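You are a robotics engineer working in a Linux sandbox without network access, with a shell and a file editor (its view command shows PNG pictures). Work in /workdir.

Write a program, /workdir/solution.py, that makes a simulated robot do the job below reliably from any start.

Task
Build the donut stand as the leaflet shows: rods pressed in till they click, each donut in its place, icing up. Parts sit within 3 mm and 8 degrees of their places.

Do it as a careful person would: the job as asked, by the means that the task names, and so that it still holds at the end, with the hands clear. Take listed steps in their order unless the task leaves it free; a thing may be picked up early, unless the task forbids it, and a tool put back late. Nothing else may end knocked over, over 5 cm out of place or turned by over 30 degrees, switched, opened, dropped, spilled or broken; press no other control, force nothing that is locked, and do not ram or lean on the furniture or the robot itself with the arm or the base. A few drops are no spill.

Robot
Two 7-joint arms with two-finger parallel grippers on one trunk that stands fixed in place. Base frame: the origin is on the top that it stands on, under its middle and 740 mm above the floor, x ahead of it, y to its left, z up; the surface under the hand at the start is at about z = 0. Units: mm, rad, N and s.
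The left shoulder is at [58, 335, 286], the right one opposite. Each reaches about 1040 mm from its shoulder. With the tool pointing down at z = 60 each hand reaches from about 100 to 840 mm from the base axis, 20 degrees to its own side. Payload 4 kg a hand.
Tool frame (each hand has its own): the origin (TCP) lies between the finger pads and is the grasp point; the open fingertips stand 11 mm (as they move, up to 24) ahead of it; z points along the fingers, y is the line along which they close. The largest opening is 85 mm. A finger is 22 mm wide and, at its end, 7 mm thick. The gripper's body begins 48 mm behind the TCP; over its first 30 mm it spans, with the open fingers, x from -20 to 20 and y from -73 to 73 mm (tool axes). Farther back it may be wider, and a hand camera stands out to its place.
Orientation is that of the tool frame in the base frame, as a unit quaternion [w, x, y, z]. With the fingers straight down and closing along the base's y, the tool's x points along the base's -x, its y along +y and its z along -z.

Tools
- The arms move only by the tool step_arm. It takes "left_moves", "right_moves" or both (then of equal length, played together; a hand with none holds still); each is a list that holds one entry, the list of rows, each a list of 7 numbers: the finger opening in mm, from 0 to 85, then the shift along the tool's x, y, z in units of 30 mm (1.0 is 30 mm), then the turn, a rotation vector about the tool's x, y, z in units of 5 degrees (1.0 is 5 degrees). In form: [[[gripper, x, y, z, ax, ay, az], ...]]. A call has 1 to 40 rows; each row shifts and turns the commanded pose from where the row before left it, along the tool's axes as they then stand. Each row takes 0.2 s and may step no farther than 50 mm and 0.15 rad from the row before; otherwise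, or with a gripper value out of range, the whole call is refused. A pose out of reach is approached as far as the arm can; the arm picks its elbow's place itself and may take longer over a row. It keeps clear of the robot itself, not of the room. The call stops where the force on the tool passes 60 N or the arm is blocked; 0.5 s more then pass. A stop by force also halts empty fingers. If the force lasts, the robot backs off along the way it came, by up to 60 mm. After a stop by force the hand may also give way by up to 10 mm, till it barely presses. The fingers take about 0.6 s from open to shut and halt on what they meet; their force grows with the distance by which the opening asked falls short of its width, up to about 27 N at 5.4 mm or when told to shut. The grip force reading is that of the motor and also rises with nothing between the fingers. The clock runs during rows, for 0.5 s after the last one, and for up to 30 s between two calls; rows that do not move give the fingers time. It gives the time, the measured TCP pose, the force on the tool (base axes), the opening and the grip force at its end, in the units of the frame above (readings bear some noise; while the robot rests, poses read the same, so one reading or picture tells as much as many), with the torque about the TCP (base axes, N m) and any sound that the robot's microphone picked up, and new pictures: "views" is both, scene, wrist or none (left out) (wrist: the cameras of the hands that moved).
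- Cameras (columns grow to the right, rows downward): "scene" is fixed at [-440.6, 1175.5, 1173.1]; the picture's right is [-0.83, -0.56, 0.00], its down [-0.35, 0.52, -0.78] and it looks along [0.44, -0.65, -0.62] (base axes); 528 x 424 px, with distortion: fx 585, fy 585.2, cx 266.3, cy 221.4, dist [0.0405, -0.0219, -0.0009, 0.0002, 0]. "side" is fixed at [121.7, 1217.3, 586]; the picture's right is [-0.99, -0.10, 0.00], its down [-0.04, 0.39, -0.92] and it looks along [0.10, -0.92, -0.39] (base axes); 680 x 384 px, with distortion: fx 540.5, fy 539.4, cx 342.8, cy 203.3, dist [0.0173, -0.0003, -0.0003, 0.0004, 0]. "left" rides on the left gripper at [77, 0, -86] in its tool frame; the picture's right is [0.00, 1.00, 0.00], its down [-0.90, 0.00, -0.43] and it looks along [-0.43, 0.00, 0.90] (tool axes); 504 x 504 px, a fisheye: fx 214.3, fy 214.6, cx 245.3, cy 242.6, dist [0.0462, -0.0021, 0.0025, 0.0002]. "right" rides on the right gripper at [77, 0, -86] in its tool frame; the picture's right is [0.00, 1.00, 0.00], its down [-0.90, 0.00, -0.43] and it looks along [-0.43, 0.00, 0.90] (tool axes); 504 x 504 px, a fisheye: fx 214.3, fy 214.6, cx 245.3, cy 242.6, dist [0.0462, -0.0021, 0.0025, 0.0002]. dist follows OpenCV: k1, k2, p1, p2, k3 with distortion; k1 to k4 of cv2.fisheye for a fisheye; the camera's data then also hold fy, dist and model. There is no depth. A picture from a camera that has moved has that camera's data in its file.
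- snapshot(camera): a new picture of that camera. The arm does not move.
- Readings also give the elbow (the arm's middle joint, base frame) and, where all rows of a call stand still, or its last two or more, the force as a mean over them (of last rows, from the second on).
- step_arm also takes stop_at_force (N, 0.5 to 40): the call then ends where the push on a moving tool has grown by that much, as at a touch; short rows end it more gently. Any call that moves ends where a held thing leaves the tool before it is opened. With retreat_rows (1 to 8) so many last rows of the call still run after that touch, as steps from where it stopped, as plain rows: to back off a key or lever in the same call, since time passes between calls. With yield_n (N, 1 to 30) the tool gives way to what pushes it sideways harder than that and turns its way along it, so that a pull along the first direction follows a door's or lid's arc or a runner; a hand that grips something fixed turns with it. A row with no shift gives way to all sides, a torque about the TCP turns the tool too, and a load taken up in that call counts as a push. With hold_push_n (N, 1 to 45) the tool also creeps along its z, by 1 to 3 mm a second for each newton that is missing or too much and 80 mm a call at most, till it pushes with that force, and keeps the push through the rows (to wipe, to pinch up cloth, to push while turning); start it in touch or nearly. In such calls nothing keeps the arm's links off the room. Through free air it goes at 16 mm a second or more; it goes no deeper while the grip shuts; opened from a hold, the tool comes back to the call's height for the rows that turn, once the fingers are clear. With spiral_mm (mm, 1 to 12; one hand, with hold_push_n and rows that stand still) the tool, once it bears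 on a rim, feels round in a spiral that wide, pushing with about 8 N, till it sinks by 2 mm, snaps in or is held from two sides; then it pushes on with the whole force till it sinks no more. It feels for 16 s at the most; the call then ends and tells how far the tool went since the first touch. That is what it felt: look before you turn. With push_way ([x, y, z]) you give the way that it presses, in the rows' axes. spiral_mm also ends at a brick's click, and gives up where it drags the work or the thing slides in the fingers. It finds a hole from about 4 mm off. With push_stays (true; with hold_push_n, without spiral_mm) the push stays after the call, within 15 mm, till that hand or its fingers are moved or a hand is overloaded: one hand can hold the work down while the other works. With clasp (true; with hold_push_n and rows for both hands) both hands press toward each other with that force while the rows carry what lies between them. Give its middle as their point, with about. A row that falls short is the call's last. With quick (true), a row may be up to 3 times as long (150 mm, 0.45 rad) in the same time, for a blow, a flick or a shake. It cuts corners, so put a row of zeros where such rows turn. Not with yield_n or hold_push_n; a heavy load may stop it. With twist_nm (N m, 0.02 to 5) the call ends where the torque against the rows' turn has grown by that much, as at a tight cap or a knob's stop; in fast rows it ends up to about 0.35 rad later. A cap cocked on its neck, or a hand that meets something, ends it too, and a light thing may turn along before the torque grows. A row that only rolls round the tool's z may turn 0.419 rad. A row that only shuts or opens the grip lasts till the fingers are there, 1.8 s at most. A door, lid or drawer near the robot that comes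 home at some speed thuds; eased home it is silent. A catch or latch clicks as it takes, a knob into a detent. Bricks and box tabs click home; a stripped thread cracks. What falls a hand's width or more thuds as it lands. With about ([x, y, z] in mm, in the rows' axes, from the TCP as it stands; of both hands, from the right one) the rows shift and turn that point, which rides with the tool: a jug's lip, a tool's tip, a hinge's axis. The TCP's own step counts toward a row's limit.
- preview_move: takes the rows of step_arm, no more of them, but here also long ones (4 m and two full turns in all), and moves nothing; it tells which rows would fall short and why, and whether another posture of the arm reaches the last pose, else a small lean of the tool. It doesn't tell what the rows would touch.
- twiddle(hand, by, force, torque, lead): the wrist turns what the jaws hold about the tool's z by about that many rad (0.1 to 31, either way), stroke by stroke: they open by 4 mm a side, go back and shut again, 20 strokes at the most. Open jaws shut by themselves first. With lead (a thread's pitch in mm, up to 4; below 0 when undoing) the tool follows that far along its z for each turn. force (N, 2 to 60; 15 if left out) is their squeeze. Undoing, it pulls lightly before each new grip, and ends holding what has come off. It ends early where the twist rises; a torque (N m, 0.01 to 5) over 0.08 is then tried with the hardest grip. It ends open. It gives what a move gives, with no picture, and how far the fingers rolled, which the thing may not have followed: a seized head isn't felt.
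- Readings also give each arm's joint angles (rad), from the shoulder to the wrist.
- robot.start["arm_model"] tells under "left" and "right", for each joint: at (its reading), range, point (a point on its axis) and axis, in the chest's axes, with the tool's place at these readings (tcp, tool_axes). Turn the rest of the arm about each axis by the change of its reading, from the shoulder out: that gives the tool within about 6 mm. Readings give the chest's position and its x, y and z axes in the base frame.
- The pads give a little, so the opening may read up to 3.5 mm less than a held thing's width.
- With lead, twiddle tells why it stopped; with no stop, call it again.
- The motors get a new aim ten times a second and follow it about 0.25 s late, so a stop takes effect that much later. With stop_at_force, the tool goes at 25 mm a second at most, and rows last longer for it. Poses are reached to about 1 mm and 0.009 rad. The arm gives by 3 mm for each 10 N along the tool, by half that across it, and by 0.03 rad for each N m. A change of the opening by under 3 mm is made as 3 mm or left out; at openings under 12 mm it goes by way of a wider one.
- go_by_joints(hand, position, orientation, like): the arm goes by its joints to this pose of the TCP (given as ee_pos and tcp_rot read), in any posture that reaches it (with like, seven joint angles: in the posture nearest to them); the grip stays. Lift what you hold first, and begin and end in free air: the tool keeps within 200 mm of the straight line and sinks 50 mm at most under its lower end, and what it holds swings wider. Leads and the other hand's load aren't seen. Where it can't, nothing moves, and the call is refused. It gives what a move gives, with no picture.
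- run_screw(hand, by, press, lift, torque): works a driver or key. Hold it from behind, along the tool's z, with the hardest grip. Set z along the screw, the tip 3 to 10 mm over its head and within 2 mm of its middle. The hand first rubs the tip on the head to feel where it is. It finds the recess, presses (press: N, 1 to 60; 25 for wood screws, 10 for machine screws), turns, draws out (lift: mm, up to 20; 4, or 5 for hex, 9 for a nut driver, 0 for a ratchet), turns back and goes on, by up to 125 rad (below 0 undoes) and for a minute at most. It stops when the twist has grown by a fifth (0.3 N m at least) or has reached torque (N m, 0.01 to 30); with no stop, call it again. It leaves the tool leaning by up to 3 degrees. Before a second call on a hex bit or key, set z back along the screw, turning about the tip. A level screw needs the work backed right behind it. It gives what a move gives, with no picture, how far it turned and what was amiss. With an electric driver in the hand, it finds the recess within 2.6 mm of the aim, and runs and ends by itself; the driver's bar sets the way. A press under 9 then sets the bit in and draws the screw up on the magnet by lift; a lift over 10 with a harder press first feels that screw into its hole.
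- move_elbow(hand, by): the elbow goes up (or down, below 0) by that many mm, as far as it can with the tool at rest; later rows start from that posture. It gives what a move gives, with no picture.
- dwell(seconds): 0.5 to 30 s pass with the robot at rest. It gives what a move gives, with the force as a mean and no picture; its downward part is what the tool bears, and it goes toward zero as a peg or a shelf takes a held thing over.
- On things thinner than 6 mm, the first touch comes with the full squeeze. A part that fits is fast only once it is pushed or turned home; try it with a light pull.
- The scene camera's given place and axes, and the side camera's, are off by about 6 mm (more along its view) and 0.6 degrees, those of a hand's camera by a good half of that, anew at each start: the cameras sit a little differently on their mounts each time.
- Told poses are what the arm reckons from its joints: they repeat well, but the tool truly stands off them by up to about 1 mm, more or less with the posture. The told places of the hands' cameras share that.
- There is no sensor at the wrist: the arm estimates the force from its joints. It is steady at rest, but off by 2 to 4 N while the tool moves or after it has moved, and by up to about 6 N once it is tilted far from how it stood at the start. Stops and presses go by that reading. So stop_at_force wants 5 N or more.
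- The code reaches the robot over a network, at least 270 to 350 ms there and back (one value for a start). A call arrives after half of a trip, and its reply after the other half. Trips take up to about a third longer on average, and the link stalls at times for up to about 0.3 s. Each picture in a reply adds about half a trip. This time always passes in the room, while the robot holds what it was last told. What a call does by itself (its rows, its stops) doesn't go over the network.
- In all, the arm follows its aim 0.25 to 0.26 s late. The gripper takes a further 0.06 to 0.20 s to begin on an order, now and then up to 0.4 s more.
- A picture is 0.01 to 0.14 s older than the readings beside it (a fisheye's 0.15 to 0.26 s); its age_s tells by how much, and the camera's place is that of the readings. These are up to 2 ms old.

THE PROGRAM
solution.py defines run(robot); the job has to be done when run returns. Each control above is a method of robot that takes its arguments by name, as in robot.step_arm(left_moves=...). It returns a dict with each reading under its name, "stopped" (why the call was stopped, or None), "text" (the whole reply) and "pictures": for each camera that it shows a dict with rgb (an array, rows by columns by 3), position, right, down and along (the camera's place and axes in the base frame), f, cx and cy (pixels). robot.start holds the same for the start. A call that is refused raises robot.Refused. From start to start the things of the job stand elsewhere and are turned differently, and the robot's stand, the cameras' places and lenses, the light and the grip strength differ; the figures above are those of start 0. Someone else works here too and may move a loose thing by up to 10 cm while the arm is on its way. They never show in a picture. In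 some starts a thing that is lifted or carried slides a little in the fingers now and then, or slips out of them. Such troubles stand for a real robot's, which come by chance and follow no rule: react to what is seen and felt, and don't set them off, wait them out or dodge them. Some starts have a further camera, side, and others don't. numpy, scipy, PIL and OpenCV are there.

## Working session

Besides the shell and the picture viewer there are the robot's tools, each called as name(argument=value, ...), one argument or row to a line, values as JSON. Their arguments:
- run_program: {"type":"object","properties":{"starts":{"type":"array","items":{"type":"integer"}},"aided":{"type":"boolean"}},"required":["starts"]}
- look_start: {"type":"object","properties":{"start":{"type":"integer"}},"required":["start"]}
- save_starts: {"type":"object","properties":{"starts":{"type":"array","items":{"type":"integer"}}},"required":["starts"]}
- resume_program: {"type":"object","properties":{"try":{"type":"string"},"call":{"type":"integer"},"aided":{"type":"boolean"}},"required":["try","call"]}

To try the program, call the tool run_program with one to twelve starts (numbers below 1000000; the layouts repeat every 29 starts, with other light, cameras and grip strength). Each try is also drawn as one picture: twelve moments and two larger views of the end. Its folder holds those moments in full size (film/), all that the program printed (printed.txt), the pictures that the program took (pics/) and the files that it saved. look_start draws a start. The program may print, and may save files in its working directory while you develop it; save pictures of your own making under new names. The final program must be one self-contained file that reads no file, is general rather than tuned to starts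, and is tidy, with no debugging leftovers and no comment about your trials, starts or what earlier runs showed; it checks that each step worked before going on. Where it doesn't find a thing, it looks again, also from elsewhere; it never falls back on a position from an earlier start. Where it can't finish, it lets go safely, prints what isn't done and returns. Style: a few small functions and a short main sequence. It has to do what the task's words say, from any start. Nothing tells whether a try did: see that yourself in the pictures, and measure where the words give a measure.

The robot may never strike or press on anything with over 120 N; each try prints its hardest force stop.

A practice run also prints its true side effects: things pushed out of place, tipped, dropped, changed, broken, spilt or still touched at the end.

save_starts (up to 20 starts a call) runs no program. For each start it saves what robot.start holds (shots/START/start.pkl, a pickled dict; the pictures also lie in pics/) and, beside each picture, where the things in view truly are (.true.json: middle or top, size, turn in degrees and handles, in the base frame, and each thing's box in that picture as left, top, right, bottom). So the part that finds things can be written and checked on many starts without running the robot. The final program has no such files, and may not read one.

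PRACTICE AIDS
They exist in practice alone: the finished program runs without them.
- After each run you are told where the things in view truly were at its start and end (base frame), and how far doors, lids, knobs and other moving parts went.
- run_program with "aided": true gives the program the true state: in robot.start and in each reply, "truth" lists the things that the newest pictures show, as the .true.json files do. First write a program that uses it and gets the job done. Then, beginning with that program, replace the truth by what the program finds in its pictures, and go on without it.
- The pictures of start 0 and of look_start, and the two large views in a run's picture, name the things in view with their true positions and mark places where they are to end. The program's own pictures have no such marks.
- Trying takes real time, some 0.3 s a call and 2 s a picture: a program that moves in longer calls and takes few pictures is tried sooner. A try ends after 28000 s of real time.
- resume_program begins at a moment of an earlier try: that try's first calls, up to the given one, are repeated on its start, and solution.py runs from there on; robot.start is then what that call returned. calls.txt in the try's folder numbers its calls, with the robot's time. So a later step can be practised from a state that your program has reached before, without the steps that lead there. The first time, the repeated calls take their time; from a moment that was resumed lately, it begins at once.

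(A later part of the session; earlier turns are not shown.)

```bash
cd /workdir && cat src/p6*.py src/p7*.py
```

```text
# ---------------------------------------------------------------- choosing how to take and set a part

ROBOT_BLOCKS = [(0, 0, 0, 0, 0, 58, 80), (-20, 0, 0, 95, 34, 0, 110), (-100, 0, 0, 100, 0, 25, 2000),
                (60, 330, 0, 0, 0, 56, 400), (60, -330, 0, 0, 0, 56, 400)]
ALL_ROUND = tuple(range(0, 360, 20))
FINIAL_PITCHES = (0, -12, 12, -24, 24, -34)


@dataclass
class Grasp:
    """A way to hold a part. The offset leads from its foot to the TCP, with x along the camera's heading."""
    pitch: float
    offset: np.ndarray
    width: float
    slack: float
    headings: tuple = ALL_ROUND
    cost: float = 0.0

    @property
    def opening(self):
        return min(85, self.width + self.slack)

    def headings_at(self, part):
        return self.headings if not part.lying else (0, 180) if part.kind == 'rod' else (0,)

    def pose(self, part, heading):
        """The TCP and the tool's turn at the part; for a lying rod, heading 180 makes the other end its foot."""
        if part.lying and heading:
            part, heading = Part(part.name, part.along(1), part.yaw + 180, -part.axis), 0
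        return part.foot + part.axes(heading).apply(self.offset), part.axes(heading) * attitude(0, self.pitch)


@dataclass
class Approach:
    """A vertical way down to a part or its place: from top by clear to low."""
    cost: float
    heading: float
    turn: Rot
    top: np.ndarray
    clear: np.ndarray
    low: np.ndarray

    def reached_by(self, arm):
        """Brings the hand to clear, if it can go on from there."""
        return arm.jump(self.top, self.turn, [self.clear, self.low]) and arm.move(self.clear)

    def leave(self, arm):
        """Takes the hand straight up, and on to the top."""
        arm.move(np.array([*arm.aim[:2], self.clear[2]]))
        arm.move(self.top)


def tip_offset(pitch, width, above, along=0.0):
    """The offset that brings the pads' lowest corners so far above the part's foot."""
    lean = np.radians(abs(pitch))
    return np.array([along - pitch / 7, 0, above + fingertip(width) * np.cos(lean) + 11 * np.sin(lean)])


def lying_grasp(part, pitch, aside):
    """A hold with the pads' lowest corners just off the ground; at a pitch of 90 the hand comes straight down."""
    lean = np.sign(90 - pitch)
    spot = 11 + 7 * lean if part.kind == 'finial' else part.height / 2 + aside
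    offset = [HALF_THICKNESS[part.kind] - 1.5, 0, spot] - attitude(0, pitch).apply([-11 * lean, 0, fingertip(part.width)])
    return Grasp(pitch, offset, part.width, 14, cost=abs(pitch - 45) / 40 + abs(aside) / 30)


def grasps(part):
    if part.lying:
        return [lying_grasp(part, pitch, aside) for pitch in (45, 55, 35, 70, 90, 110, 125)
                for aside in ((0, -15, 15) if part.kind == 'rod' else (0,))]
    if part.kind == 'rod':
        return [Grasp(p, part.height * UP - attitude(0, p).apply([-0.6 * p, 0, -43]), 8, 30, cost=abs(p) / 20)
                for p in (0, -10, 10, -20, 20)]
    if part.kind == 'finial':
        return [Grasp(p, tip_offset(p, 23, 4), 23, 14, (askew, 180 + askew), abs(p) / 50 + abs(askew) / 60)
                for p in FINIAL_PITCHES for askew in (0, -12, 12, -22, 22)]
    if part.kind == 'sign':
        faces = [Grasp(p, tip_offset(p, 6, 25, -np.sign(p) * end), 6, 10, (0, 180))
                 for p, end in ((14, 29), (20, 29), (20, 22), (26, 22), (32, 15), (35, 18)) for p in (p, -p)]
        return faces + [Grasp(p, tip_offset(p, 72, 26), 72, 13, (90, 270)) for p in (12, 20, 30, 36, -30, -38)]
    costs = {-48: 0, -42: 0.2} if part.name == 'dough' else {-36: 0, -28: 0.1, 0: 0.2, -15: 0.3}
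    return [Grasp(p, tip_offset(p, part.width, 2 if part.kind == 'disc' else 3), part.width, 13, cost=cost)
            for p, cost in costs.items()]


def gap_at(point, turn, opening, blocks, free_to=0.0):
    """How far the hand stays from the blocks and from the leaflet that leans at the back, behind free_to."""
    points = point + turn.apply(hull(opening))
    if points[hull(opening)[:, 2] < -40, 2].min() < TRAY_TOP + 3:
        return 0
    leaflet = 0.85 * (max(435, free_to) + 0.6 * points[:, 2] - points[:, 0])
    return min(clearance(points, blocks), leaflet[points[:, 2] < 275].min(initial=100))


def approach(side, part, grasp, heading, blocks):
    """The approach to the part from a heading, or None where the arm or the hand has no room."""
    low, turn = grasp.pose(part, heading)
    tops = [(apart(block, low), block[6]) for block in blocks if block[6] < 300] + [(0, part.along(1)[2])]
    clear = low + UP * max(60, max(top for distance, top in tops if distance < 130) + 15 - part.foot[2])
    top = aloft(side, clear, turn, max(160, *(top for _, top in tops)) + 60 + grasp.offset[2])
    room = best_posture(side, [top, clear, low], turn)[1]
    other_arm = (85, -480 * SIGN[side], 0, 10, 150, 75, 2000)
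    free_to = max(part.foot[0], part.along(1)[0]) + min(part.width / 2, 27)
    gap = gap_at(low, turn, grasp.opening, [*blocks, other_arm], free_to) if room > -0.04 else 0
    return Approach(6 / (gap + 1) + 0.15 / (room + 0.1), heading, turn, top, clear, low) if gap > 1.5 else None


def let_go_early(goal, grasp, rod):
    """How far above its place a ring must be let go, so that the rod does not reach the hand."""
    points = grasp.offset + attitude(0, grasp.pitch).apply(hull(grasp.width))
    roof = points[np.hypot(points[:, 0], points[:, 1]) < 8, 2].min(initial=500)
    return max(0.0, rod.foot[2] + rod.height + 6 - roof - goal.foot[2])


def setting(side, goal, grasp, built, blocks):
    """The approaches to a part's place."""
    rods = [part for part in built if part.kind == 'rod' and apart(part.foot, goal.foot) < 10]
    early = let_go_early(goal, grasp, rods[0]) if goal.is_ring and rods else 0
    raised = Part(goal.name, goal.foot + early * UP, goal.yaw, goal.axis)
    ways = [way for heading in grasp.headings_at(goal) if (way := approach(side, raised, grasp, heading, blocks))]
    for way in ways:
        way.cost += early / 25
    return ways


def turning_cost(part, taken, set_down):
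    """Finials must keep their front; the sign reads the same from both sides."""
    return 0 if taken == set_down or part.lying else {'finial': np.inf, 'sign': 3}.get(part.kind, 0)


# ---------------------------------------------------------------- the bench


class Bench:
    """What is known of the bench: the base, the rack, the loose parts and those that are built in."""

    def __init__(self, robot):
        self.arms = {side: Arm(robot, side) for side in SIGN}
        self.base = self.rack = self.busy = self.load = self.mishap = None
        self.loose, self.built, self.fences, self.tray, self.first_pictures = [], [], [], [], []
        self.setbacks = collections.Counter()

    def use(self, side):
        """Gives the arm, with the other out of its way."""
        if self.busy != side:
            self.arms['left' if side == 'right' else 'right'].park()
        self.busy = side
        return self.arms[side]

    def parts_but(self, name):
        return [part for part in self.loose + self.built if part.name != name]

    def update(self, part):
        """Notes where a loose part, of which there is only one, is now."""
        self.loose = [other for other in self.loose if other.name != part.name] + [part]

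    def slabs(self):
        return [(*self.base, 144, 67, 0, BASE_TOP), (*at(self.rack, [0, -25, 0])[:2], self.rack[2], 104, 114, 0, RACK_TOP)]

    def blocks(self, without=None):
        """What the hand has to keep clear of as it goes for a part, leaving out that part and what it rests on."""
        parts = [part for part in self.loose + self.built if part is not without]
        ground = min(self.floor(without.along(share)) for share in (0.1, 0.5)) if without else 0
        slabs = [slab for slab in self.slabs() if slab[6] > ground]
        pegs = [(x, y, 0, 0, 0, 3, z + 10) for x, y, z in at(self.rack, PEGS)] if without and without.lying else []
        return ROBOT_BLOCKS + self.fences + slabs + pegs + [block for part in parts for block in part.blocks()]

    def look(self, arm, without=None):
        """A picture in which what the parts hide is marked."""
        return arm.look().behind(part for part in self.loose + self.built if part is not without)

    def floor(self, place):
        """The height of what a part would lie on."""
        for frame, edge in ((self.rack, RACK_EDGE), (self.base, BASE_EDGE)):
            local, corners = within(frame, place), edge[:, 0]
            if (local > corners.min(0))[:2].all() and (local < corners.max(0))[:2].all():
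                return corners[0, 2]
        return TRAY_TOP if not self.tray or min(apart(place, spot) for spot in self.tray) < 62 else 0.0

    def in_rack(self, name):
        return Part(name, at(self.rack, KIT[name][3]), self.rack[2], racked=True)

    def goal(self, name, place):
        """The part as it is to sit."""
        kind = KIT[name][0]
        foot = at(self.base, [*BUSHES.get(place, SLOT), SEAT if kind in ('rod', 'sign') else BASE_TOP])
        pile = [part for part in self.built if apart(part.foot, foot) < 10]
        if kind == 'finial':
            foot[2] = pile[0].foot[2] + pile[0].height - CAP_DEPTH
        elif kind in ('disc', 'donut'):
            foot[2] += sum(part.height for part in pile[1:])
        return Part(name, foot, self.base[2])

    def measure(self, which, picture, least=0.0):
        """Measures the base or the rack anew, with what stands on it; tells whether it was found.

        A shift of less than the least is put down to the picture."""
        old, in_rack = getattr(self, which), [part for part in self.loose if part.racked]
        riders, *ways = (self.built, fit_base, spot_base) if which == 'base' else (in_rack, fit_rack, spot_rack)
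        frame, share = locate(picture, old, *ways)
        note(which, frame - old, share)
        if share > 0.45 and apart(frame, old) >= least:
            for part in riders:
                part.foot, part.yaw = at(frame, within(old, part.foot)), part.yaw + frame[2] - old[2]
            setattr(self, which, frame)
        return share > 0.45


def calibration_views(bench, side):
    """Poses above the base from well spread headings, as pairs of a high and a low point."""
    middle, chosen = at(bench.base, [0, 0, BASE_TOP]), []
    for pitch, count in ((0, 3), (-30, 2)):
        views = []
        for yaw in range(0, 360, 15):
            turn = attitude(yaw, pitch)
            low = aloft(side, middle - turn.apply([50, 0, 110]), turn, 0)
            high = aloft(side, low, turn, 250)
            if (turn.inv().apply(middle - low)[0] > 20 and best_posture(side, [high, low], turn)[1] > 0.1
                    and min(gap_at(p, turn, 85, bench.blocks()) for p in (low, (low + high) / 2)) > 20):
                views.append((yaw, turn, high, low))
        chosen += max(itertools.combinations(views, min(count, len(views))), key=lambda group: min(
            (abs((a[0] - b[0] + 180) % 360 - 180) for a, b in itertools.combinations(group, 2)), default=0))
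    return chosen


def calibrate_arm(bench, side):
    arm, pictures, poses = bench.use(side), [], []
    for _, turn, high, low in calibration_views(bench, side):
        if not (arm.swing(high, turn, [low]) and arm.reaches([low])):
            continue
        for point in ([high, low] if not pictures else [low]):
            arm.move(point)
            picture = arm.look()
            frame = spot_base(picture, bench.base, 120)[1]
            pose, share = fit(picture, [(BRASS_EDGE, BLUE, 1)], [*frame, 0], [4, 4, 2, 4])
            if share > 0.6:
                pictures.append(picture)
                poses.append(pose)
        arm.move(high)
    if len(pictures) > 1:
        arm.mounting[:], bench.base = calibrate(pictures, poses)
    note('calibrated', side, len(pictures), arm.mounting, bench.base)


def look_over(bench, first=0):
    """Pictures of the whole bench from high above: each time round there are more, from other places."""
    pictures = []
    for x, shift in np.roll([(330, 0), (260, 150), (400, -150)], -first, 0):
        for side, y in (('right', -620), ('right', -200), ('left', 220)):
            arm = bench.use(side)
            if arm.jump(np.array([x, y + shift, 330.0]), attitude(180)):
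                pictures.append(arm.look().behind(bench.built))
        yield pictures


def clearest(spot, pictures):
    return max((spot(p, [270, p.pose()[0][1]], 260) for p in pictures), key=lambda found: found[0])


def find_rings(bench, pictures, name):
    """The discs or donuts of a kind that are not yet built in, each as seen from nearest above."""
    floor, rise = (RACK_TOP, 11) if name == 'disc' else (TRAY_TOP, 21)
    found = []
    for picture in pictures:
        camera = picture.pose()[0]
        for score, place in spot_rings(picture, name, np.array([270, camera[1], floor + rise]), 300):
            ground = bench.floor(place)
            place = camera + (place - camera) * (ground + rise - camera[2]) / (place[2] - camera[2])
            found += [(score - apart(place, camera) / 1500, place - rise * UP)] if score > 0.47 else []
    parts = []
    for _, foot in sorted(found, key=lambda f: -f[0]):
        if all(apart(foot, part.foot) > 40 for part in parts):
            parts.append(Part(name, foot))
    return parts[:3 - sum(part.name == name for part in bench.built)]


def take_stock(bench, pictures):
    """Finds the loose parts anew; tells whether all are there."""
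    done = [part.name for part in bench.built]
    bench.loose = [bench.in_rack(name) for name, (*_, home) in KIT.items() if home and name not in done]
    for name in ('disc' if done.count('disc') < 3 else 'dough', 'chocolate', 'strawberry', 'vanilla'):
        bench.loose += find_rings(bench, pictures, name)
    note('stock', bench.rack, len(bench.loose) + len(bench.built))
    return len(bench.loose) + len(bench.built) == len(STEPS)


def survey(bench):
    """Finds everything from high above and calibrates both cameras on the base."""
    for arm in bench.arms.values():
        arm.rise()
    for pictures in look_over(bench):
        (base_score, bench.base), (rack_score, bench.rack) = (clearest(s, pictures) for s in (spot_base, spot_rack))
        note('survey', base_score, rack_score)
        if take_stock(bench, pictures) and base_score > 0.5 and rack_score > 0.75:
            break
    if base_score < 0.4 or rack_score < 0.6:
        raise Trouble('the base or the rack is not to be seen')
    left = max(part.foot[1] for part in bench.loose)
    right = at(bench.rack, RACK_EDGE[:, 0])[:, 1].min()
    bench.fences = [(300, left + 295, 0, 500, 200, 0, 100), (300, right - 230, 0, 500, 200, 0, 70)]
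    for side in SIGN:
        calibrate_arm(bench, side)
    bench.rack = clearest(spot_rack, pictures)[1]
    take_stock(bench, pictures)
    bench.tray, bench.first_pictures = [part.foot for part in bench.loose if part.kind == 'donut'], pictures
```

```bash
cd /workdir && cat src/p8*.py
```

```text
# ---------------------------------------------------------------- taking a part


@dataclass
class Load:
    """A part in a hand, and the heading from which it was taken; its foot lies at inside, in the tool frame."""
    arm: Arm
    part: Part
    grasp: Grasp
    heading: float
    inside: np.ndarray

    def foot(self):
        return self.arm.point + self.arm.turn.apply(self.inside)

    def found_at(self, foot):
        self.inside = self.arm.turn.inv().apply(foot - self.arm.point)

    def bring(self, foot, stride=40, **feel):
        """Moves the foot to a point, from where the readings put it now."""
        return self.arm.move(self.arm.aim + foot - self.foot(), stride, **feel)

    def sightings(self):
        """Where a donut shows between the fingers."""
        if self.part.kind != 'donut':
            return []
        return [place for _, place in spot_rings(self.arm.look(), self.part.name, self.foot() + 21 * UP, 10)]

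    def is_there(self):
        """A donut is held so lightly that it may be seen where it is not felt."""
        return self.arm.holds() or bool(self.sightings())


def options(bench, goal):
    """Ways to take a part for a goal, as cost, side, part, grasp and approach; little room at either end costs."""
    parts, found = [part for part in bench.loose if part.name == goal.name], []
    for side, grasp in itertools.product(SIGN, grasps(parts[0]) if parts else []):
        settings = setting(side, goal, grasp, bench.built, bench.blocks(parts[0] if goal.home else None) + bench.slabs())
        cost = grasp.cost + 0.3 * (side != bench.busy) + 0.5 * bench.setbacks[goal.name, side, grasp.pitch]
        for part in parts if settings else []:
            blocks, headings = bench.blocks(part), grasp.headings_at(part)
            for way in filter(None, (approach(side, part, grasp, heading, blocks) for heading in headings)):
                onward = min(s.cost + turning_cost(part, way.heading, s.heading) for s in settings)
                found.append((cost + way.cost + onward, side, part, grasp, way))
    return [choice for choice in found if choice[0] < np.inf]


def ways_to(bench, part, holds, blocks):
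    """Ways to get the fingers to a part that is to stay where it is, in the form of options."""
    return [(way.cost + hold.cost + 0.5 * (side != bench.busy), side, part, hold, way)
            for side, hold in itertools.product(SIGN, holds) for heading in hold.headings
            if (way := approach(side, part, hold, heading, blocks))]


def measure_lean(picture, rod):
    """A rod that has been handled may lean in its hole."""
    score, top = spot_rod_end(picture, rod.along(1), True)
    note('lean', score, top - rod.along(1))
    if score < 0.5 or apart(top, rod.foot) > rod.height / 11:
        raise Trouble('it does not stand where it was sought')
    if apart(top, rod.foot) > 3:
        pivot = rod.foot + 8 * UP
        rod.axis = unit(top - pivot)
        rod.foot = pivot - 8 * rod.axis


def measure_ring(picture, part, reach):
    """Where a disc or donut is, within reach of where it is thought to be."""
    found = spot_rings(picture, part.name, part.foot + UP * min(part.height, 21), reach)
    if not found:
        raise Trouble('it is not where it should be')
    guess = Part(part.name, np.array([*found[0][1][:2], part.foot[2]]))
    pose, share = fit(picture, [(outline(guess, picture), None, 1)], [*guess.foot[:2], 0, guess.foot[2]],
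                      [2, 2, 0.01, 0.3], (4, 2))
    note('ring', found[0][0], guess.foot - part.foot, pose[[0, 1, 3]] - part.foot, share)
    return np.array([*pose[:2], part.foot[2]]) if share > 0.4 else guess.foot


def reach_round(arm, part, low, up):
    """Lowers the open fingers round the part; beside one that lies they feel for the ground. Gives their place."""
    arm.move(low + 55 * up)
    arm.move(low + 40 * up)
    if not arm.move(arm.aim + low + 8 * part.lying * up - arm.point, 10, stop_at_force=7):
        raise Trouble('the fingers met something')
    if part.lying:
        low = low if arm.sink(15) else arm.point + 1.2 * UP
        arm.move(low)
    return low


def shut_gently(arm):
    """Shuts on a donut no farther than it takes to feel it."""
    for opening in (49, 47.5, 46):
        arm.grip(opening + 9, opening + 6, opening + 3, opening)
        felt = np.mean([arm.rest() for _ in range(4)])
        note('felt', opening, arm.width, felt)
        if felt > 0.7:
            break


def close_on(bench, arm, part, grasp, way):
    """Shuts the fingers on the part and lifts it."""
    (low, turn), up = grasp.pose(part, way.heading), UP if part.lying else part.axis
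    arm.face(turn)
    low = reach_round(arm, part, low, up)
    if part.is_ring and apart(measure_ring(bench.look(arm, part), part, 15), part.foot) > 4:
        raise Trouble('it is not between the fingers')
    if part.kind == 'donut':
        shut_gently(arm)
    else:
        arm.grip(0)
        arm.rest()
    note('grip', arm.width, arm.squeeze, arm.point - low)
    if not arm.holds() or not -12 < arm.width - grasp.width < 3:
        arm.grip(grasp.opening)
        raise Trouble('the fingers missed it')
    foot = low - (turn * attitude(0, grasp.pitch).inv()).apply(grasp.offset)
    bench.load = arm.load = Load(arm, part, grasp, way.heading, arm.turn.inv().apply(foot - arm.point) * [1, 0, 1])
    bench.loose.remove(part)
    arm.move(low + 25 * up, 8)
    arm.move(arm.aim + way.clear - way.low - 25 * UP)
    arm.move(way.top)


def go_over(bench, choices):
    """Brings an open hand over a part by the cheapest choice that the arm can do; gives arm, part, grasp and way."""
    for _, side, part, grasp, way in sorted(choices, key=lambda choice: choice[0])[:6]:
        note('take', part.name, side, grasp.pitch, grasp.width, way.heading, way.cost)
        arm = bench.use(side)
        arm.grip(grasp.opening)
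        if way.reached_by(arm):
            return arm, part, grasp, way
    raise Trouble('it is not to be seen, or no hand has room at it')


def take(bench, goal):
    arm, part, grasp, way = go_over(bench, options(bench, goal))
    arm.move(way.low + 70 * UP)
    if part.is_ring:
        part.foot = measure_ring(bench.look(arm, part), part, 25)
    elif part.racked and not bench.measure('rack', bench.look(arm)):
        raise Trouble('the rack is not where it was')
    if part.kind == 'rod' and not part.lying and bench.setbacks[part.name]:
        measure_lean(arm.look(), part)
    close_on(bench, arm, part, grasp, way)


# ---------------------------------------------------------------- setting a part

# where to try for a hole, in turn, with x along the hand's heading
TRIES = sorted(np.vstack([[0, 0, 0], field(-2.6, 2.6, -2.6, 2.6, 1.29)]), key=lambda p: np.hypot(p[0], 1.3 * p[1]))[:22]


def touch_down(load, spot):
    """Touches a rod down on a level spot, to learn how far it stands out of the fingers."""
    load.bring(spot + 28 * UP)
    if load.bring(spot - 10 * UP, CREEP, stop_at_force=TOUCH):
        raise Trouble('the rod does not touch down')
    note('touch', load.foot() - spot, load.arm.force)
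    load.found_at(np.array([*load.foot()[:2], spot[2]]))
    load.bring(spot + 4 * UP)


def follow_foot(load):
    """A rod that was picked up lying is held by the pads' corners, and swings a little at each touch."""
    score, foot = spot_rod_end(load.arm.look(), load.foot(), False)
    note('follow', score, spin(-heading_of(load.arm.turn)).apply(foot - load.foot()))
    if score > 0.6:
        load.found_at(foot)


def measure_foot(load):
    """Looks at a held rod's foot against the white base."""
    picture, (x, y, z) = load.arm.look(), load.foot()
    pose, share = fit(picture, [(outline(Part(load.part.name, load.foot()), picture), BLUE, 1)], [x, y, 0, z],
                      [2, 2, 0.01, 0.01], (4, 2))
    note('foot', spin(-heading_of(load.arm.turn)).apply(pose[[0, 1, 3]] - [x, y, z]), share)
    if share > 0.5:
        load.found_at(pose[[0, 1, 3]])


def thread(load, mouth, depth, above=12):
    """Lowers the foot through the mouth; where it lands on the rim, lifts it and tries a little aside.

    Tells whether it then came to bear on something, short of the depth."""
    arm = load.arm
    for offset in TRIES:
        if load.part.lying and load.part.kind == 'rod':
            follow_foot(load)
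        spot = mouth + spin(heading_of(arm.facing)).apply(offset)
        load.bring(spot + above * UP)
        free = load.bring(spot - 5 * UP, CREEP, stop_at_force=TOUCH) and arm.sink(depth - 5)
        sunk = mouth[2] - load.foot()[2]
        note('tried', offset, spin(-heading_of(arm.facing)).apply(load.foot() - mouth), depth, arm.force)
        if free or sunk > 6:
            return not free
        above = 4 - sunk
        arm.move(arm.aim + 4 * UP)
    raise Trouble('it does not go in')


def release(bench):
    arm = bench.load.arm
    arm.grip(bench.load.grasp.opening)
    bench.load = None
    arm.move(arm.aim + 15 * UP, 8)


def set_rod(bench, goal, way, mouth):
    """Presses it down till it clicks; if that takes much, it slides up in the fingers till the palm bears on it."""
    load, arm = bench.load, bench.load.arm
    touch_down(load, mouth + arm.facing.apply([0, 15, 0]))
    measure_foot(load)
    arm.clicks = 0
    thread(load, mouth, BASE_TOP - SEAT + 3, above=4)
    if not arm.clicks and load.foot()[2] > SEAT + 3.5:
        raise Trouble('it jams in the bush')
    while not arm.clicks:
        if arm.force[2] > 55 or arm.point[2] + 48 < goal.height:
            raise Trouble('it did not click')
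        arm.move(arm.aim - 3 * UP)
    note('pressed', arm.point, arm.force)
    arm.move(arm.point)


def set_ring(bench, goal, way, mouth):
    """Leads it down its rod."""
    load, arm = bench.load, bench.load.arm
    ahead = spin(heading_of(arm.turn)).apply([1, 0, 0])
    for place in load.sightings()[:1]:
        note('sighted', (place - load.foot()) @ ahead)
        load.found_at(load.foot() + 0.5 * ((place - load.foot()) @ ahead) * ahead)
    level = (way.low - load.grasp.offset)[2] + (0.5 if goal.kind == 'disc' else 1.5)
    thread(load, mouth, mouth[2] - level)
    for _ in range(3):
        if load.foot()[2] > level + 4:
            note('bound', load.foot()[2] - level, arm.force)
            arm.sink(arm.aim[2] - arm.point[2] + load.foot()[2] - level)


def set_on(bench, goal, way, mouth):
    """Lowers a finial onto its rod, or the sign into the slot, till it rests."""
    if not thread(bench.load, mouth, mouth[2] - goal.foot[2] + 5):
        raise Trouble('it does not come to rest in its place')


def is_felt(bench, part):
    """Whether a pinch finds the sign, or a finial's flat figure, which it also turns true to the base."""
    flat, pinches = part, grasps(part)
    if part.kind == 'finial':
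        flat = Part(part.name, part.foot + spin(part.yaw).apply([0, -6.7, 0]), part.yaw,
                    Rot.from_euler('xz', [-FIGURE_LEAN, part.yaw], degrees=True).apply(UP))
        pinches = [Grasp(p, tip_offset(p, 3, 48), 3, 34, (0, 180), abs(p) / 50) for p in FINIAL_PITCHES]
    arm, _, pinch, way = go_over(bench, ways_to(bench, flat, pinches, bench.blocks(part)))
    if not arm.move(way.low, 10, stop_at_force=7):
        raise Trouble('the fingers met something')
    arm.grip(0)
    note('pinch', arm.width, arm.squeeze, arm.force)
    there = max(0.8, pinch.width - 4) < arm.width < pinch.width + 6
    arm.grip(pinch.opening)
    way.leave(arm)
    return there


def carry(bench, goal, grasp):
    """Brings the load above its goal; gives the way by which it is to go down."""
    load = bench.load
    ways = setting(load.arm.side, goal, grasp, bench.built, bench.blocks())
    costs = [way.cost + turning_cost(load.part, load.heading, way.heading) for way in ways]
    for k in np.argsort(costs)[:5]:
        note('set', ways[k].heading, costs[k])
        if costs[k] < np.inf and ways[k].reached_by(load.arm):
            return ways[k]
    raise Trouble('its place is out of reach')


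def build_in(bench, place):
    """Carries the load to its place, measures the base once more, and sets it there."""
    load, goal = bench.load, bench.goal(bench.load.part.name, place)
    arm, way = load.arm, carry(bench, goal, load.grasp)
    level = max([rod.along(1)[2] for rod in bench.built if apart(rod.foot, goal.foot) < 10], default=BASE_TOP)
    load.bring(np.array([*goal.foot[:2], level + (55 if level == BASE_TOP else 35)]))
    bench.measure('base', bench.look(arm).behind([Part(goal.name, load.foot(), goal.yaw)]))
    goal = bench.goal(goal.name, place)
    arm.face(load.grasp.pose(goal, way.heading)[1])
    setter = set_ring if goal.is_ring else set_rod if goal.kind == 'rod' else set_on
    try:
        setter(bench, goal, way, np.array([*goal.foot[:2], level]))
    except Slipped:
        if goal.kind == 'rod':
            raise
        print(f'The {goal.name} slipped as it was set down.')
    release(bench)
    check(bench, goal, arm, way)


def check(bench, part, arm, way):
    """Counts the part as built in, unless it is then not seen or felt in its place. A rod has been heard to click."""
    arm.move(np.array([*arm.aim[:2], way.clear[2]]))
    bench.built.append(part)
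    bench.measure('base', bench.look(arm), least=3)
    seen = part.is_ring and spot_rings(arm.look(), part.name, part.foot + min(part.height, 21) * UP, 8)
    way.leave(arm)
    if not (seen if part.is_ring else part.kind == 'rod' or is_felt(bench, part)):
        bench.built.remove(part)
        raise Trouble('it is not in its place')
```

```bash
cd /workdir && cat src/p9*.py src/dbg.py d14.py
```

```text
# ---------------------------------------------------------------- making mishaps good


def stand_back(bench):
    """Sets the load down where it lay, or in its place in the rack."""
    load, name = bench.load, bench.load.part.name
    home = bench.in_rack(name) if load.part.home else load.part
    way = carry(bench, home, load.grasp)
    if home.home:
        load.bring(home.foot + 60 * UP)
        bench.measure('rack', bench.look(load.arm))
        home = bench.in_rack(name)
    if home.kind == 'rod':
        touch_down(load, at(bench.rack, [home.home[0] + 16, home.home[1], RACK_TOP]))
    thread(load, home.foot + 12 * UP, 17 if home.home else 12, above=16)
    release(bench)
    bench.loose.append(home)
    way.leave(load.arm)


def free_hand(bench):
    """Gets the working hand empty and above everything; a load that can't go back is let go where it touches down."""
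    arm = bench.arms[bench.busy]
    bench.mishap = arm.point
    try:
        arm.rise()
        if arm.load:
            bench.setbacks[bench.load.part.name, arm.side, bench.load.grasp.pitch] += 1
            stand_back(bench)
    except Trouble as trouble:
        print(f'Freeing the hand: {trouble}.')
        note('TROUBLE again', trouble)
        if arm.load:
            arm.sink(bench.load.foot()[2])
            release(bench)
        arm.rise()


def look_again(bench, name):
    """Finds the loose parts anew, and the base and the rack if they have been moved; gives the pictures."""
    for pictures in look_over(bench, bench.setbacks[name] // 2):
        for which, frame in (('base', bench.base), ('rack', bench.rack)):
            bench.measure(which, min(pictures, key=lambda picture: apart(picture.pose()[0], frame)), least=5)
        if take_stock(bench, pictures):
            break
    return pictures


def views_of(bench, spot, offsets):
    """Pictures from above a spot, with the camera aside by each of the offsets."""
    def plan(side, yaw, height):
        turn = attitude(yaw)
        points = [spot + offset - turn.apply([77, 0, height]) for offset in offsets]
        gap = min(gap_at(point, turn, 85, bench.blocks()) for point in points)
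        return min(best_posture(side, points, turn)[1], (gap - 25) / 50) - height / 1000, side, turn, points

    plans = [max((plan(side, yaw, height) for yaw in ALL_ROUND for height in (115, 165, 230)), key=lambda p: p[0])
             for side in SIGN]
    for _, side, turn, points in sorted(plans, key=lambda p: -p[0] - SIGN[p[1]] * spot[1] / 1000):
        arm = bench.use(side)
        if arm.jump(aloft(side, points[0], turn, 290), turn, points):
            pictures = [arm.look() for point in points if arm.move(point)]
            arm.rise()
            return pictures
    raise Trouble('no hand gets above it')


def meeting(cameras, points):
    """Where the sight lines from the cameras through the points meet."""
    across = [np.eye(3) - np.outer(sight, sight) for sight in unit(np.subtract(points, cameras))]
    return np.linalg.solve(sum(across), sum(plane @ camera for plane, camera in zip(across, cameras)))


def find_fallen_rod(bench, pictures, name):
    """The rod as it lies on the bench or leans on something, if it does."""
    length, others = KIT[name][2], bench.parts_but(name)
    hints = [spot_bar(p.behind(others), length, np.array([270, p.pose()[0][1], 14]), 260) for p in pictures]
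    for score, frame in sorted((hint for hint in hints if hint[0] > 0.33), key=lambda hint: -hint[0])[:2]:
        middle = at(frame, [0, 0, 14])
        views = views_of(bench, middle, spin(frame[2]).apply([[0, -70, 0], [0, 70, 0]]))
        scores, (first, second) = zip(*(spot_bar_ends(view.behind(others), length, middle) for view in views))
        second = second if (first[1] - first[0]) @ (second[1] - second[0]) > 0 else second[::-1]
        foot, top = (meeting([view.pose()[0] for view in views], ends) for ends in zip(first, second))
        note('lies', score, frame, scores, foot, top, np.linalg.norm(top - foot))
        axis = unit((top - foot) * [1, 1, abs(top - foot)[2] > 11])
        if min(scores) > 0.45 and -40 < np.linalg.norm(top - foot) - length < 15 and abs(axis[2]) < 0.75:
            return Part(name, (foot + top - length * axis) / 2, bearing_of(axis), axis)
    return None


def measure_stray(bench, name, spot):
    """The finial or sign as it stands or lies about a spot, if it is there."""
    others, spot = bench.parts_but(name), np.array([*spot[:2], 20])
    views = [view.behind(others) for view in views_of(bench, spot, circle(90, 4))]
    score, middle, turn = climb(views, name, climb(views, name, spot, 16)[1], 2)
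    axis, yaw, home = turn.apply(UP), bearing_of(turn.apply([1, 0, 0])), bench.in_rack(name)
    note('stray', name, score, middle, axis, yaw)
    if score < 0.15:
        return None
    if axis[2] < 0.75:
        return Part(name, middle - (18.5 if name == 'sign' else 11) * axis, bearing_of(axis), axis)
    if apart(middle, home.foot) < 6 and (name == 'sign' or np.cos(np.radians(yaw - home.yaw)) > 0.97):
        return home
    return Part(name, np.array([*middle[:2], bench.floor(middle)]), yaw)


def find_stray(bench, pictures, name):
    """Looks for a finial or the sign that may have fallen; if it lies, it is stood up first."""
    now = [picture.behind(bench.parts_but(name)) for picture in pictures]
    earlier = [picture.behind([bench.in_rack(name)]) for picture in bench.first_pictures]
    spots = spot_strays(now, earlier, name, bench.mishap)[:2]
    part = next(filter(None, (measure_stray(bench, name, spot) for spot in spots)), None)
    for turn in range(5):
        if not part or not part.lying:
            return part
        bench.update(part)
        goal, is_stuck = resting_place(bench, name), turn == 0 and bench.setbacks[name] % 2 == 0
        part = shift(bench, goal) if goal and not is_stuck else drag_clear(bench, part)
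        if part.lying or part.kind == 'finial':
            part = measure_stray(bench, name, part.along(0.2))
    raise Trouble('it does not stay standing')


def resting_place(bench, name):
    """Where a part that lies can be stood up, or failing that laid down with room round it; the tray hides the sign."""
    spots = [*at(bench.rack, [[x, 45, RACK_TOP] for x in (-37, 37)]), *(bench.tray[::2] if name != 'sign' else [])]
    laid = [Part(name, spot + (HALF_THICKNESS[KIT[name][0]] + 2) * UP, yaw, spin(yaw).apply([1, 0, 0]))
            for spot in spots for yaw in (bench.rack[2], bench.rack[2] + 180)]
    for goals in ([Part(name, spot) for spot in spots], laid):
        if costs := [(choice[0], k) for k, goal in enumerate(goals) for choice in options(bench, goal)]:
            return goals[min(costs)[1]]
    return None


def shift(bench, goal):
    """Takes a part that lies and sets it down as the goal; gives it as it should be now."""
    take(bench, goal)
    arm, grasp = bench.load.arm, bench.load.grasp
    grasp.slack = grasp.slack if goal.lying else 34  # wide enough to let a figure out
    way = carry(bench, goal, grasp)
    arm.sink(way.clear[2] - way.low[2] + 6)
    release(bench)
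    way.leave(arm)
    return goal if goal.lying else Part(goal.name, goal.foot, way.heading + 90)


def drag_clear(bench, part):
    """Sets the shut fingertips on a part that lies too cramped to be taken, and draws it toward open ground."""
    blocks, body = bench.blocks(part), np.array([part.along(share) for share in (0, 0.5, 1)])
    pull = max(circle(45, 16), key=lambda pull: sum(min(40, clearance(body + s * pull, blocks)) for s in (0.3, 0.6, 1)))
    back = Part(part.name, part.along(0.17 if part.kind == 'finial' else 0.5) + HALF_THICKNESS[part.kind] * UP)
    tips = [Grasp(p, tip_offset(p, 0, 0), 0, 0, cost=abs(p) / 40) for p in (0, -15, 15, -30, 30)]
    arm, *_, way = go_over(bench, ways_to(bench, back, tips, blocks))
    if not arm.sink(way.clear[2] - way.low[2] + 8):
        arm.move(arm.point - 2 * UP)
        note('drag', pull, arm.force, arm.point - way.low)
        arm.move(arm.aim + pull, 4, stop_at_force=12)
    way.leave(arm)
    return Part(part.name, part.foot + 0.7 * pull, part.yaw, part.axis)


def turn_over(bench, donut):
    """Stands a donut on its rim on the tray, takes a new hold with the hand more upright, and tips it on from there."""
    def headings(spot):
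        return [way.heading for way in setting(arm.side, spot, upright, [], bench.blocks())]

    take(bench, donut)
    arm, pitch = bench.load.arm, bench.load.grasp.pitch
    middle = bench.load.inside + attitude(0, pitch).inv().apply(donut.height / 2 * UP)
    leaning, upright = (Grasp(p, [22, 0, 27] - attitude(0, p).apply(middle), donut.width, 13) for p in (pitch + 90, pitch + 52))
    free = [Part(donut.name, spot) for spot in bench.tray if all(apart(spot, part.foot) > 70 for part in bench.loose)]
    spot = max(free or [donut], key=lambda spot: len(headings(spot)))
    leaning.headings = headings(spot)
    way = carry(bench, spot, leaning)
    arm.move(way.low, 10)
    if not arm.rows_through([upright.pose(spot, way.heading)]):
        raise Trouble('there is no room to turn it over')
    arm.grip(leaning.opening)
    arm.glide(*upright.pose(spot, way.heading))
    shut_gently(arm)
    arm.move(arm.aim + 8 * UP)
    arm.glide(way.low + 8 * UP, way.turn)
    arm.move(way.low + 3 * UP)
    release(bench)
    way.leave(arm)


def make_good(bench, name, place):
    """Looks again after a mishap. A fallen rod is stood back in the rack; else it is there, or loose in its bush."""
    pictures = look_again(bench, name)
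    for donut in [part for part in bench.loose if part.name == 'dough'][:1]:
        turn_over(bench, donut)
        look_again(bench, name)
    if KIT[name][0] == 'rod':
        standing = bench.in_rack(name) if bench.setbacks[name] % 2 else bench.goal(name, place)
        rod = find_fallen_rod(bench, pictures, name) or standing
        bench.update(rod)
        if rod.lying:
            take(bench, bench.in_rack(name))
            stand_back(bench)
    elif KIT[name][0] in ('finial', 'sign'):
        bench.update(find_stray(bench, pictures, name) or bench.in_rack(name))


# ---------------------------------------------------------------- the job


def do_step(bench, name, place):
    """Builds one part in; after a mishap it frees the hand, looks again and begins anew."""
    done = len(bench.built)
    for attempt in range(8):
        try:
            if attempt:
                make_good(bench, name, place)
            take(bench, bench.goal(name, place))
            build_in(bench, place)
        except Trouble as trouble:
            print(f'The {name} ({place}): {trouble}.')
            note('TROUBLE', trouble)
            bench.setbacks[name] += 1
            free_hand(bench)
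        if len(bench.built) > done:
            return
    raise Trouble(f'the {name} could not be built in')


def run(robot):
    bench = Bench(robot)
    try:
        survey(bench)
        for name, place in STEPS:
            do_step(bench, name, place)
    except Trouble as trouble:
        print(f'Stopped: {trouble}. Not done:', ', '.join(f'{n} ({p})' for n, p in STEPS[len(bench.built):]))
    else:
        print('The donut stand is built.')
    for arm in bench.arms.values():
        arm.park()




import pickle as _pk, traceback as _tb
_LOG=open('log.txt','w'); _DATA=[]; _S={'n':0,'t':0,'bench':None}
_SKIP=('chest','ee_pos','tcp_rot','wrist_force','ft_torque','gripper_width','finger_force','time_s','elbow','joint angles','joints allow','mean force')
def _f(a):
    if isinstance(a,(np.ndarray,list,tuple)): return '['+' '.join(_f(x) for x in a)+']'
    return f'{a:.2f}' if isinstance(a,(float,np.floating)) else str(a)
def _r(v): return ' '.join(f'{x:.1f}' for x in v)
def note(*a): _LOG.write(f"#{_S['n']} t{_S['t']:.0f} "+' '.join(_f(x) for x in a)+'\n'); _LOG.flush()
class _Spy:
    def __init__(s,r): s.r=r; s.start=r.start; s.Refused=r.Refused
    def __getattr__(s,k):
        def call(**kw):
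            try: rep=getattr(s.r,k)(**kw)
            except s.Refused as e: _S['n']+=1; note('REFUSED',k,e); raise
            _S['n']+=1; _S['t']=rep.get('time_s',_S['t']); _S['truth']=rep.get('truth')
            if k!='snapshot':
                x=' | '.join(l.split('; the comm')[0] for l in rep['text'].split('\n') if l.strip() and not any(q in l for q in _SKIP))
                side=kw.get('hand') or ('left' if 'left_moves' in kw else 'right' if 'right_moves' in kw else _S['bench'].busy)
                if k!='preview_move': note(' .',k[:4],side[0],_r(rep[side+'_ee_pos']),'F',_r(rep[side+'_wrist_force']),'w',rep[side+'_gripper_width'],rep[side+'_finger_force'],_r(rep[side+'_joint angles'])+' e%.0f'%rep[side+'_elbow'][2],x[:400])
                else: note(' . preview',x[:200])
            return rep
        return call
_look=Arm.look
def _spy_look(arm):
    p=_look(arm); b=_S['bench']
    _DATA.append(dict(n=_S['n'],side=arm.side,pic=p.shot,point=arm.point,turn=arm.turn.as_quat(),width=arm.width,mounting=arm.mounting.copy(),truth=_S['truth'],base=b.base,rack=b.rack,
        loose=[(q.name,q.foot.copy(),q.yaw) for q in b.loose],built=[(q.name,q.foot.copy(),q.yaw) for q in b.built],step=_S.get('step')))
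    note('picture',len(_DATA)-1)
    return p
Arm.look=_spy_look
_init=Bench.__init__
def _spy_init(b,r): _init(b,r); _S['bench']=b
Bench.__init__=_spy_init
_STATES={}
def _state(b):
    P=lambda ps:[(q.name,q.foot.tolist(),float(q.yaw)) for q in ps]
    return dict(arms={k:(a.aim.tolist(),a.facing.as_quat().tolist(),float(a.opening),a.mounting.tolist()) for k,a in b.arms.items()},
        base=b.base.tolist(),rack=b.rack.tolist(),busy=b.busy,loose=P(b.loose),built=P(b.built),fences=[tuple(map(float,f)) for f in b.fences],tray=[t.tolist() for t in b.tray])
_do=do_step
_FIRST=len(RESUME[1]['built']) if RESUME else 0
def do_step(b,name,place):
    k=_S['k']=_S.get('k',-1)+1
    if k<_FIRST or COUNT and k>=_FIRST+COUNT: return
    _S['step']=(name,place); _STATES[len(b.built)]=(_S['n'],_state(b)); _pk.dump(_STATES,open('states.pkl','wb'))
    note('STEP',len(b.built),name,place)
    if RESUME and len(RESUME)>2 and k==_FIRST:
        for a in b.arms.values(): a.aim,a.facing,a.opening=a.point,a.turn,float(np.clip(a.width,0,85))
        b.busy=RESUME[2]; b.setbacks[name]+=1
        try: free_hand(b); make_good(b,name,place)
        except Trouble as t: note('TROUBLE',t); free_hand(b)
    return _do(b,name,place)
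if RESUME:
    _S['n']=RESUME[0]
    def survey(b):
        st=RESUME[1]
        for k,(aim,q,o,m) in st['arms'].items():
            a=b.arms[k]; a.aim,a.facing,a.opening=np.array(aim),Rot.from_quat(q),o; a.mounting[:]=m
        b.base,b.rack,b.busy,b.fences=np.array(st['base']),np.array(st['rack']),st['busy'],st['fences']
        b.tray=[np.array(t) for t in st.get('tray',[])]
        b.loose,b.built=([Part(n,np.array(f),y) for n,f,y in st[k]] for k in ('loose','built'))
_run=run
def run(robot):
    try: _run(_Spy(robot))
    except Exception: print(_tb.format_exc()[-900:])
    finally: _pk.dump(_DATA,open('data.pkl','wb'))
# planner-only test: share of random lying poses for which a stand-up exists
import glob,pickle,types,sys,time
for _f in sorted(glob.glob('/workdir/src/p[1-9]*_*.py')): exec(open(_f).read())
def note(*a): pass
def bench_of(st):
    b=Bench.__new__(Bench); b.base,b.rack,b.busy,b.fences=np.array(st['base']),np.array(st['rack']),st['busy'],st['fences']
    b.tray=[np.array(t) for t in st['tray']]; b.setbacks=collections.Counter()
    b.loose,b.built=([Part(n,np.array(f),y) for n,f,y in st[k]] for k in ('loose','built')); return b
def goals(b,name):
    spots = [*at(b.rack, [[x, 15, RACK_TOP] for x in (-37, 37)]), *b.tray[::2]]; rest=(3 if name=='sign' else 11.5)*UP
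    return [Part(name,s) for s in spots],[Part(name,s+rest,y,spin(y).apply([1,0,0])) for s in spots for y in (90,270)]
def cost(b,g): return min((c[0] for c in options(b,g)),default=np.inf)
if __name__=='__main__':
  rng=np.random.default_rng(int(sys.argv[1])); C=collections.Counter(); t=time.time()
  for f in sorted(glob.glob('runs/04[68]*/states.pkl'))[int(sys.argv[1])::2]:
    S=pickle.load(open(f,'rb'))
    for k,name in ((15,'rose'),(17,'trophy'),(18,'sign')):
        if k not in S: continue
        for _ in range(6):
            b=bench_of(S[k][1]); s=rng.uniform(); p=b.in_rack(name).foot*(1-s)+s*b.goal(name,STEPS[k][1]).foot+rng.normal(0,45,3); y=rng.uniform(0,360); ax=spin(y).apply([1,0,0])
            p[2]=b.floor(p)+(3 if name=='sign' else 11.5); part=Part(name,p,y,ax)
            if len({b.floor(part.foot+part.axes(0).apply([0,y,z])) for y in (-part.width/2-4,part.width/2+4) for z in (0,part.height)})>1 or clearance(np.array([part.along(q) for q in (0,.5,1)]),[k for q in b.parts_but(name) for k in q.blocks()]+ROBOT_BLOCKS)<12: continue
            b.update(part); up,ly=goals(b,name)
            if any(cost(b,g)<np.inf for g in up): r='direct'
            else:
                g=min(ly,key=lambda g:cost(b,g))
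                if cost(b,g)==np.inf: r='none'; print(f,name,p.round(),round(y))
                else:
                    b.update(g); r='two' if any(cost(b,g)<np.inf for g in up) else 'stuck'
            C[name=='sign',r]+=1
  print(C,time.time()-t)
```

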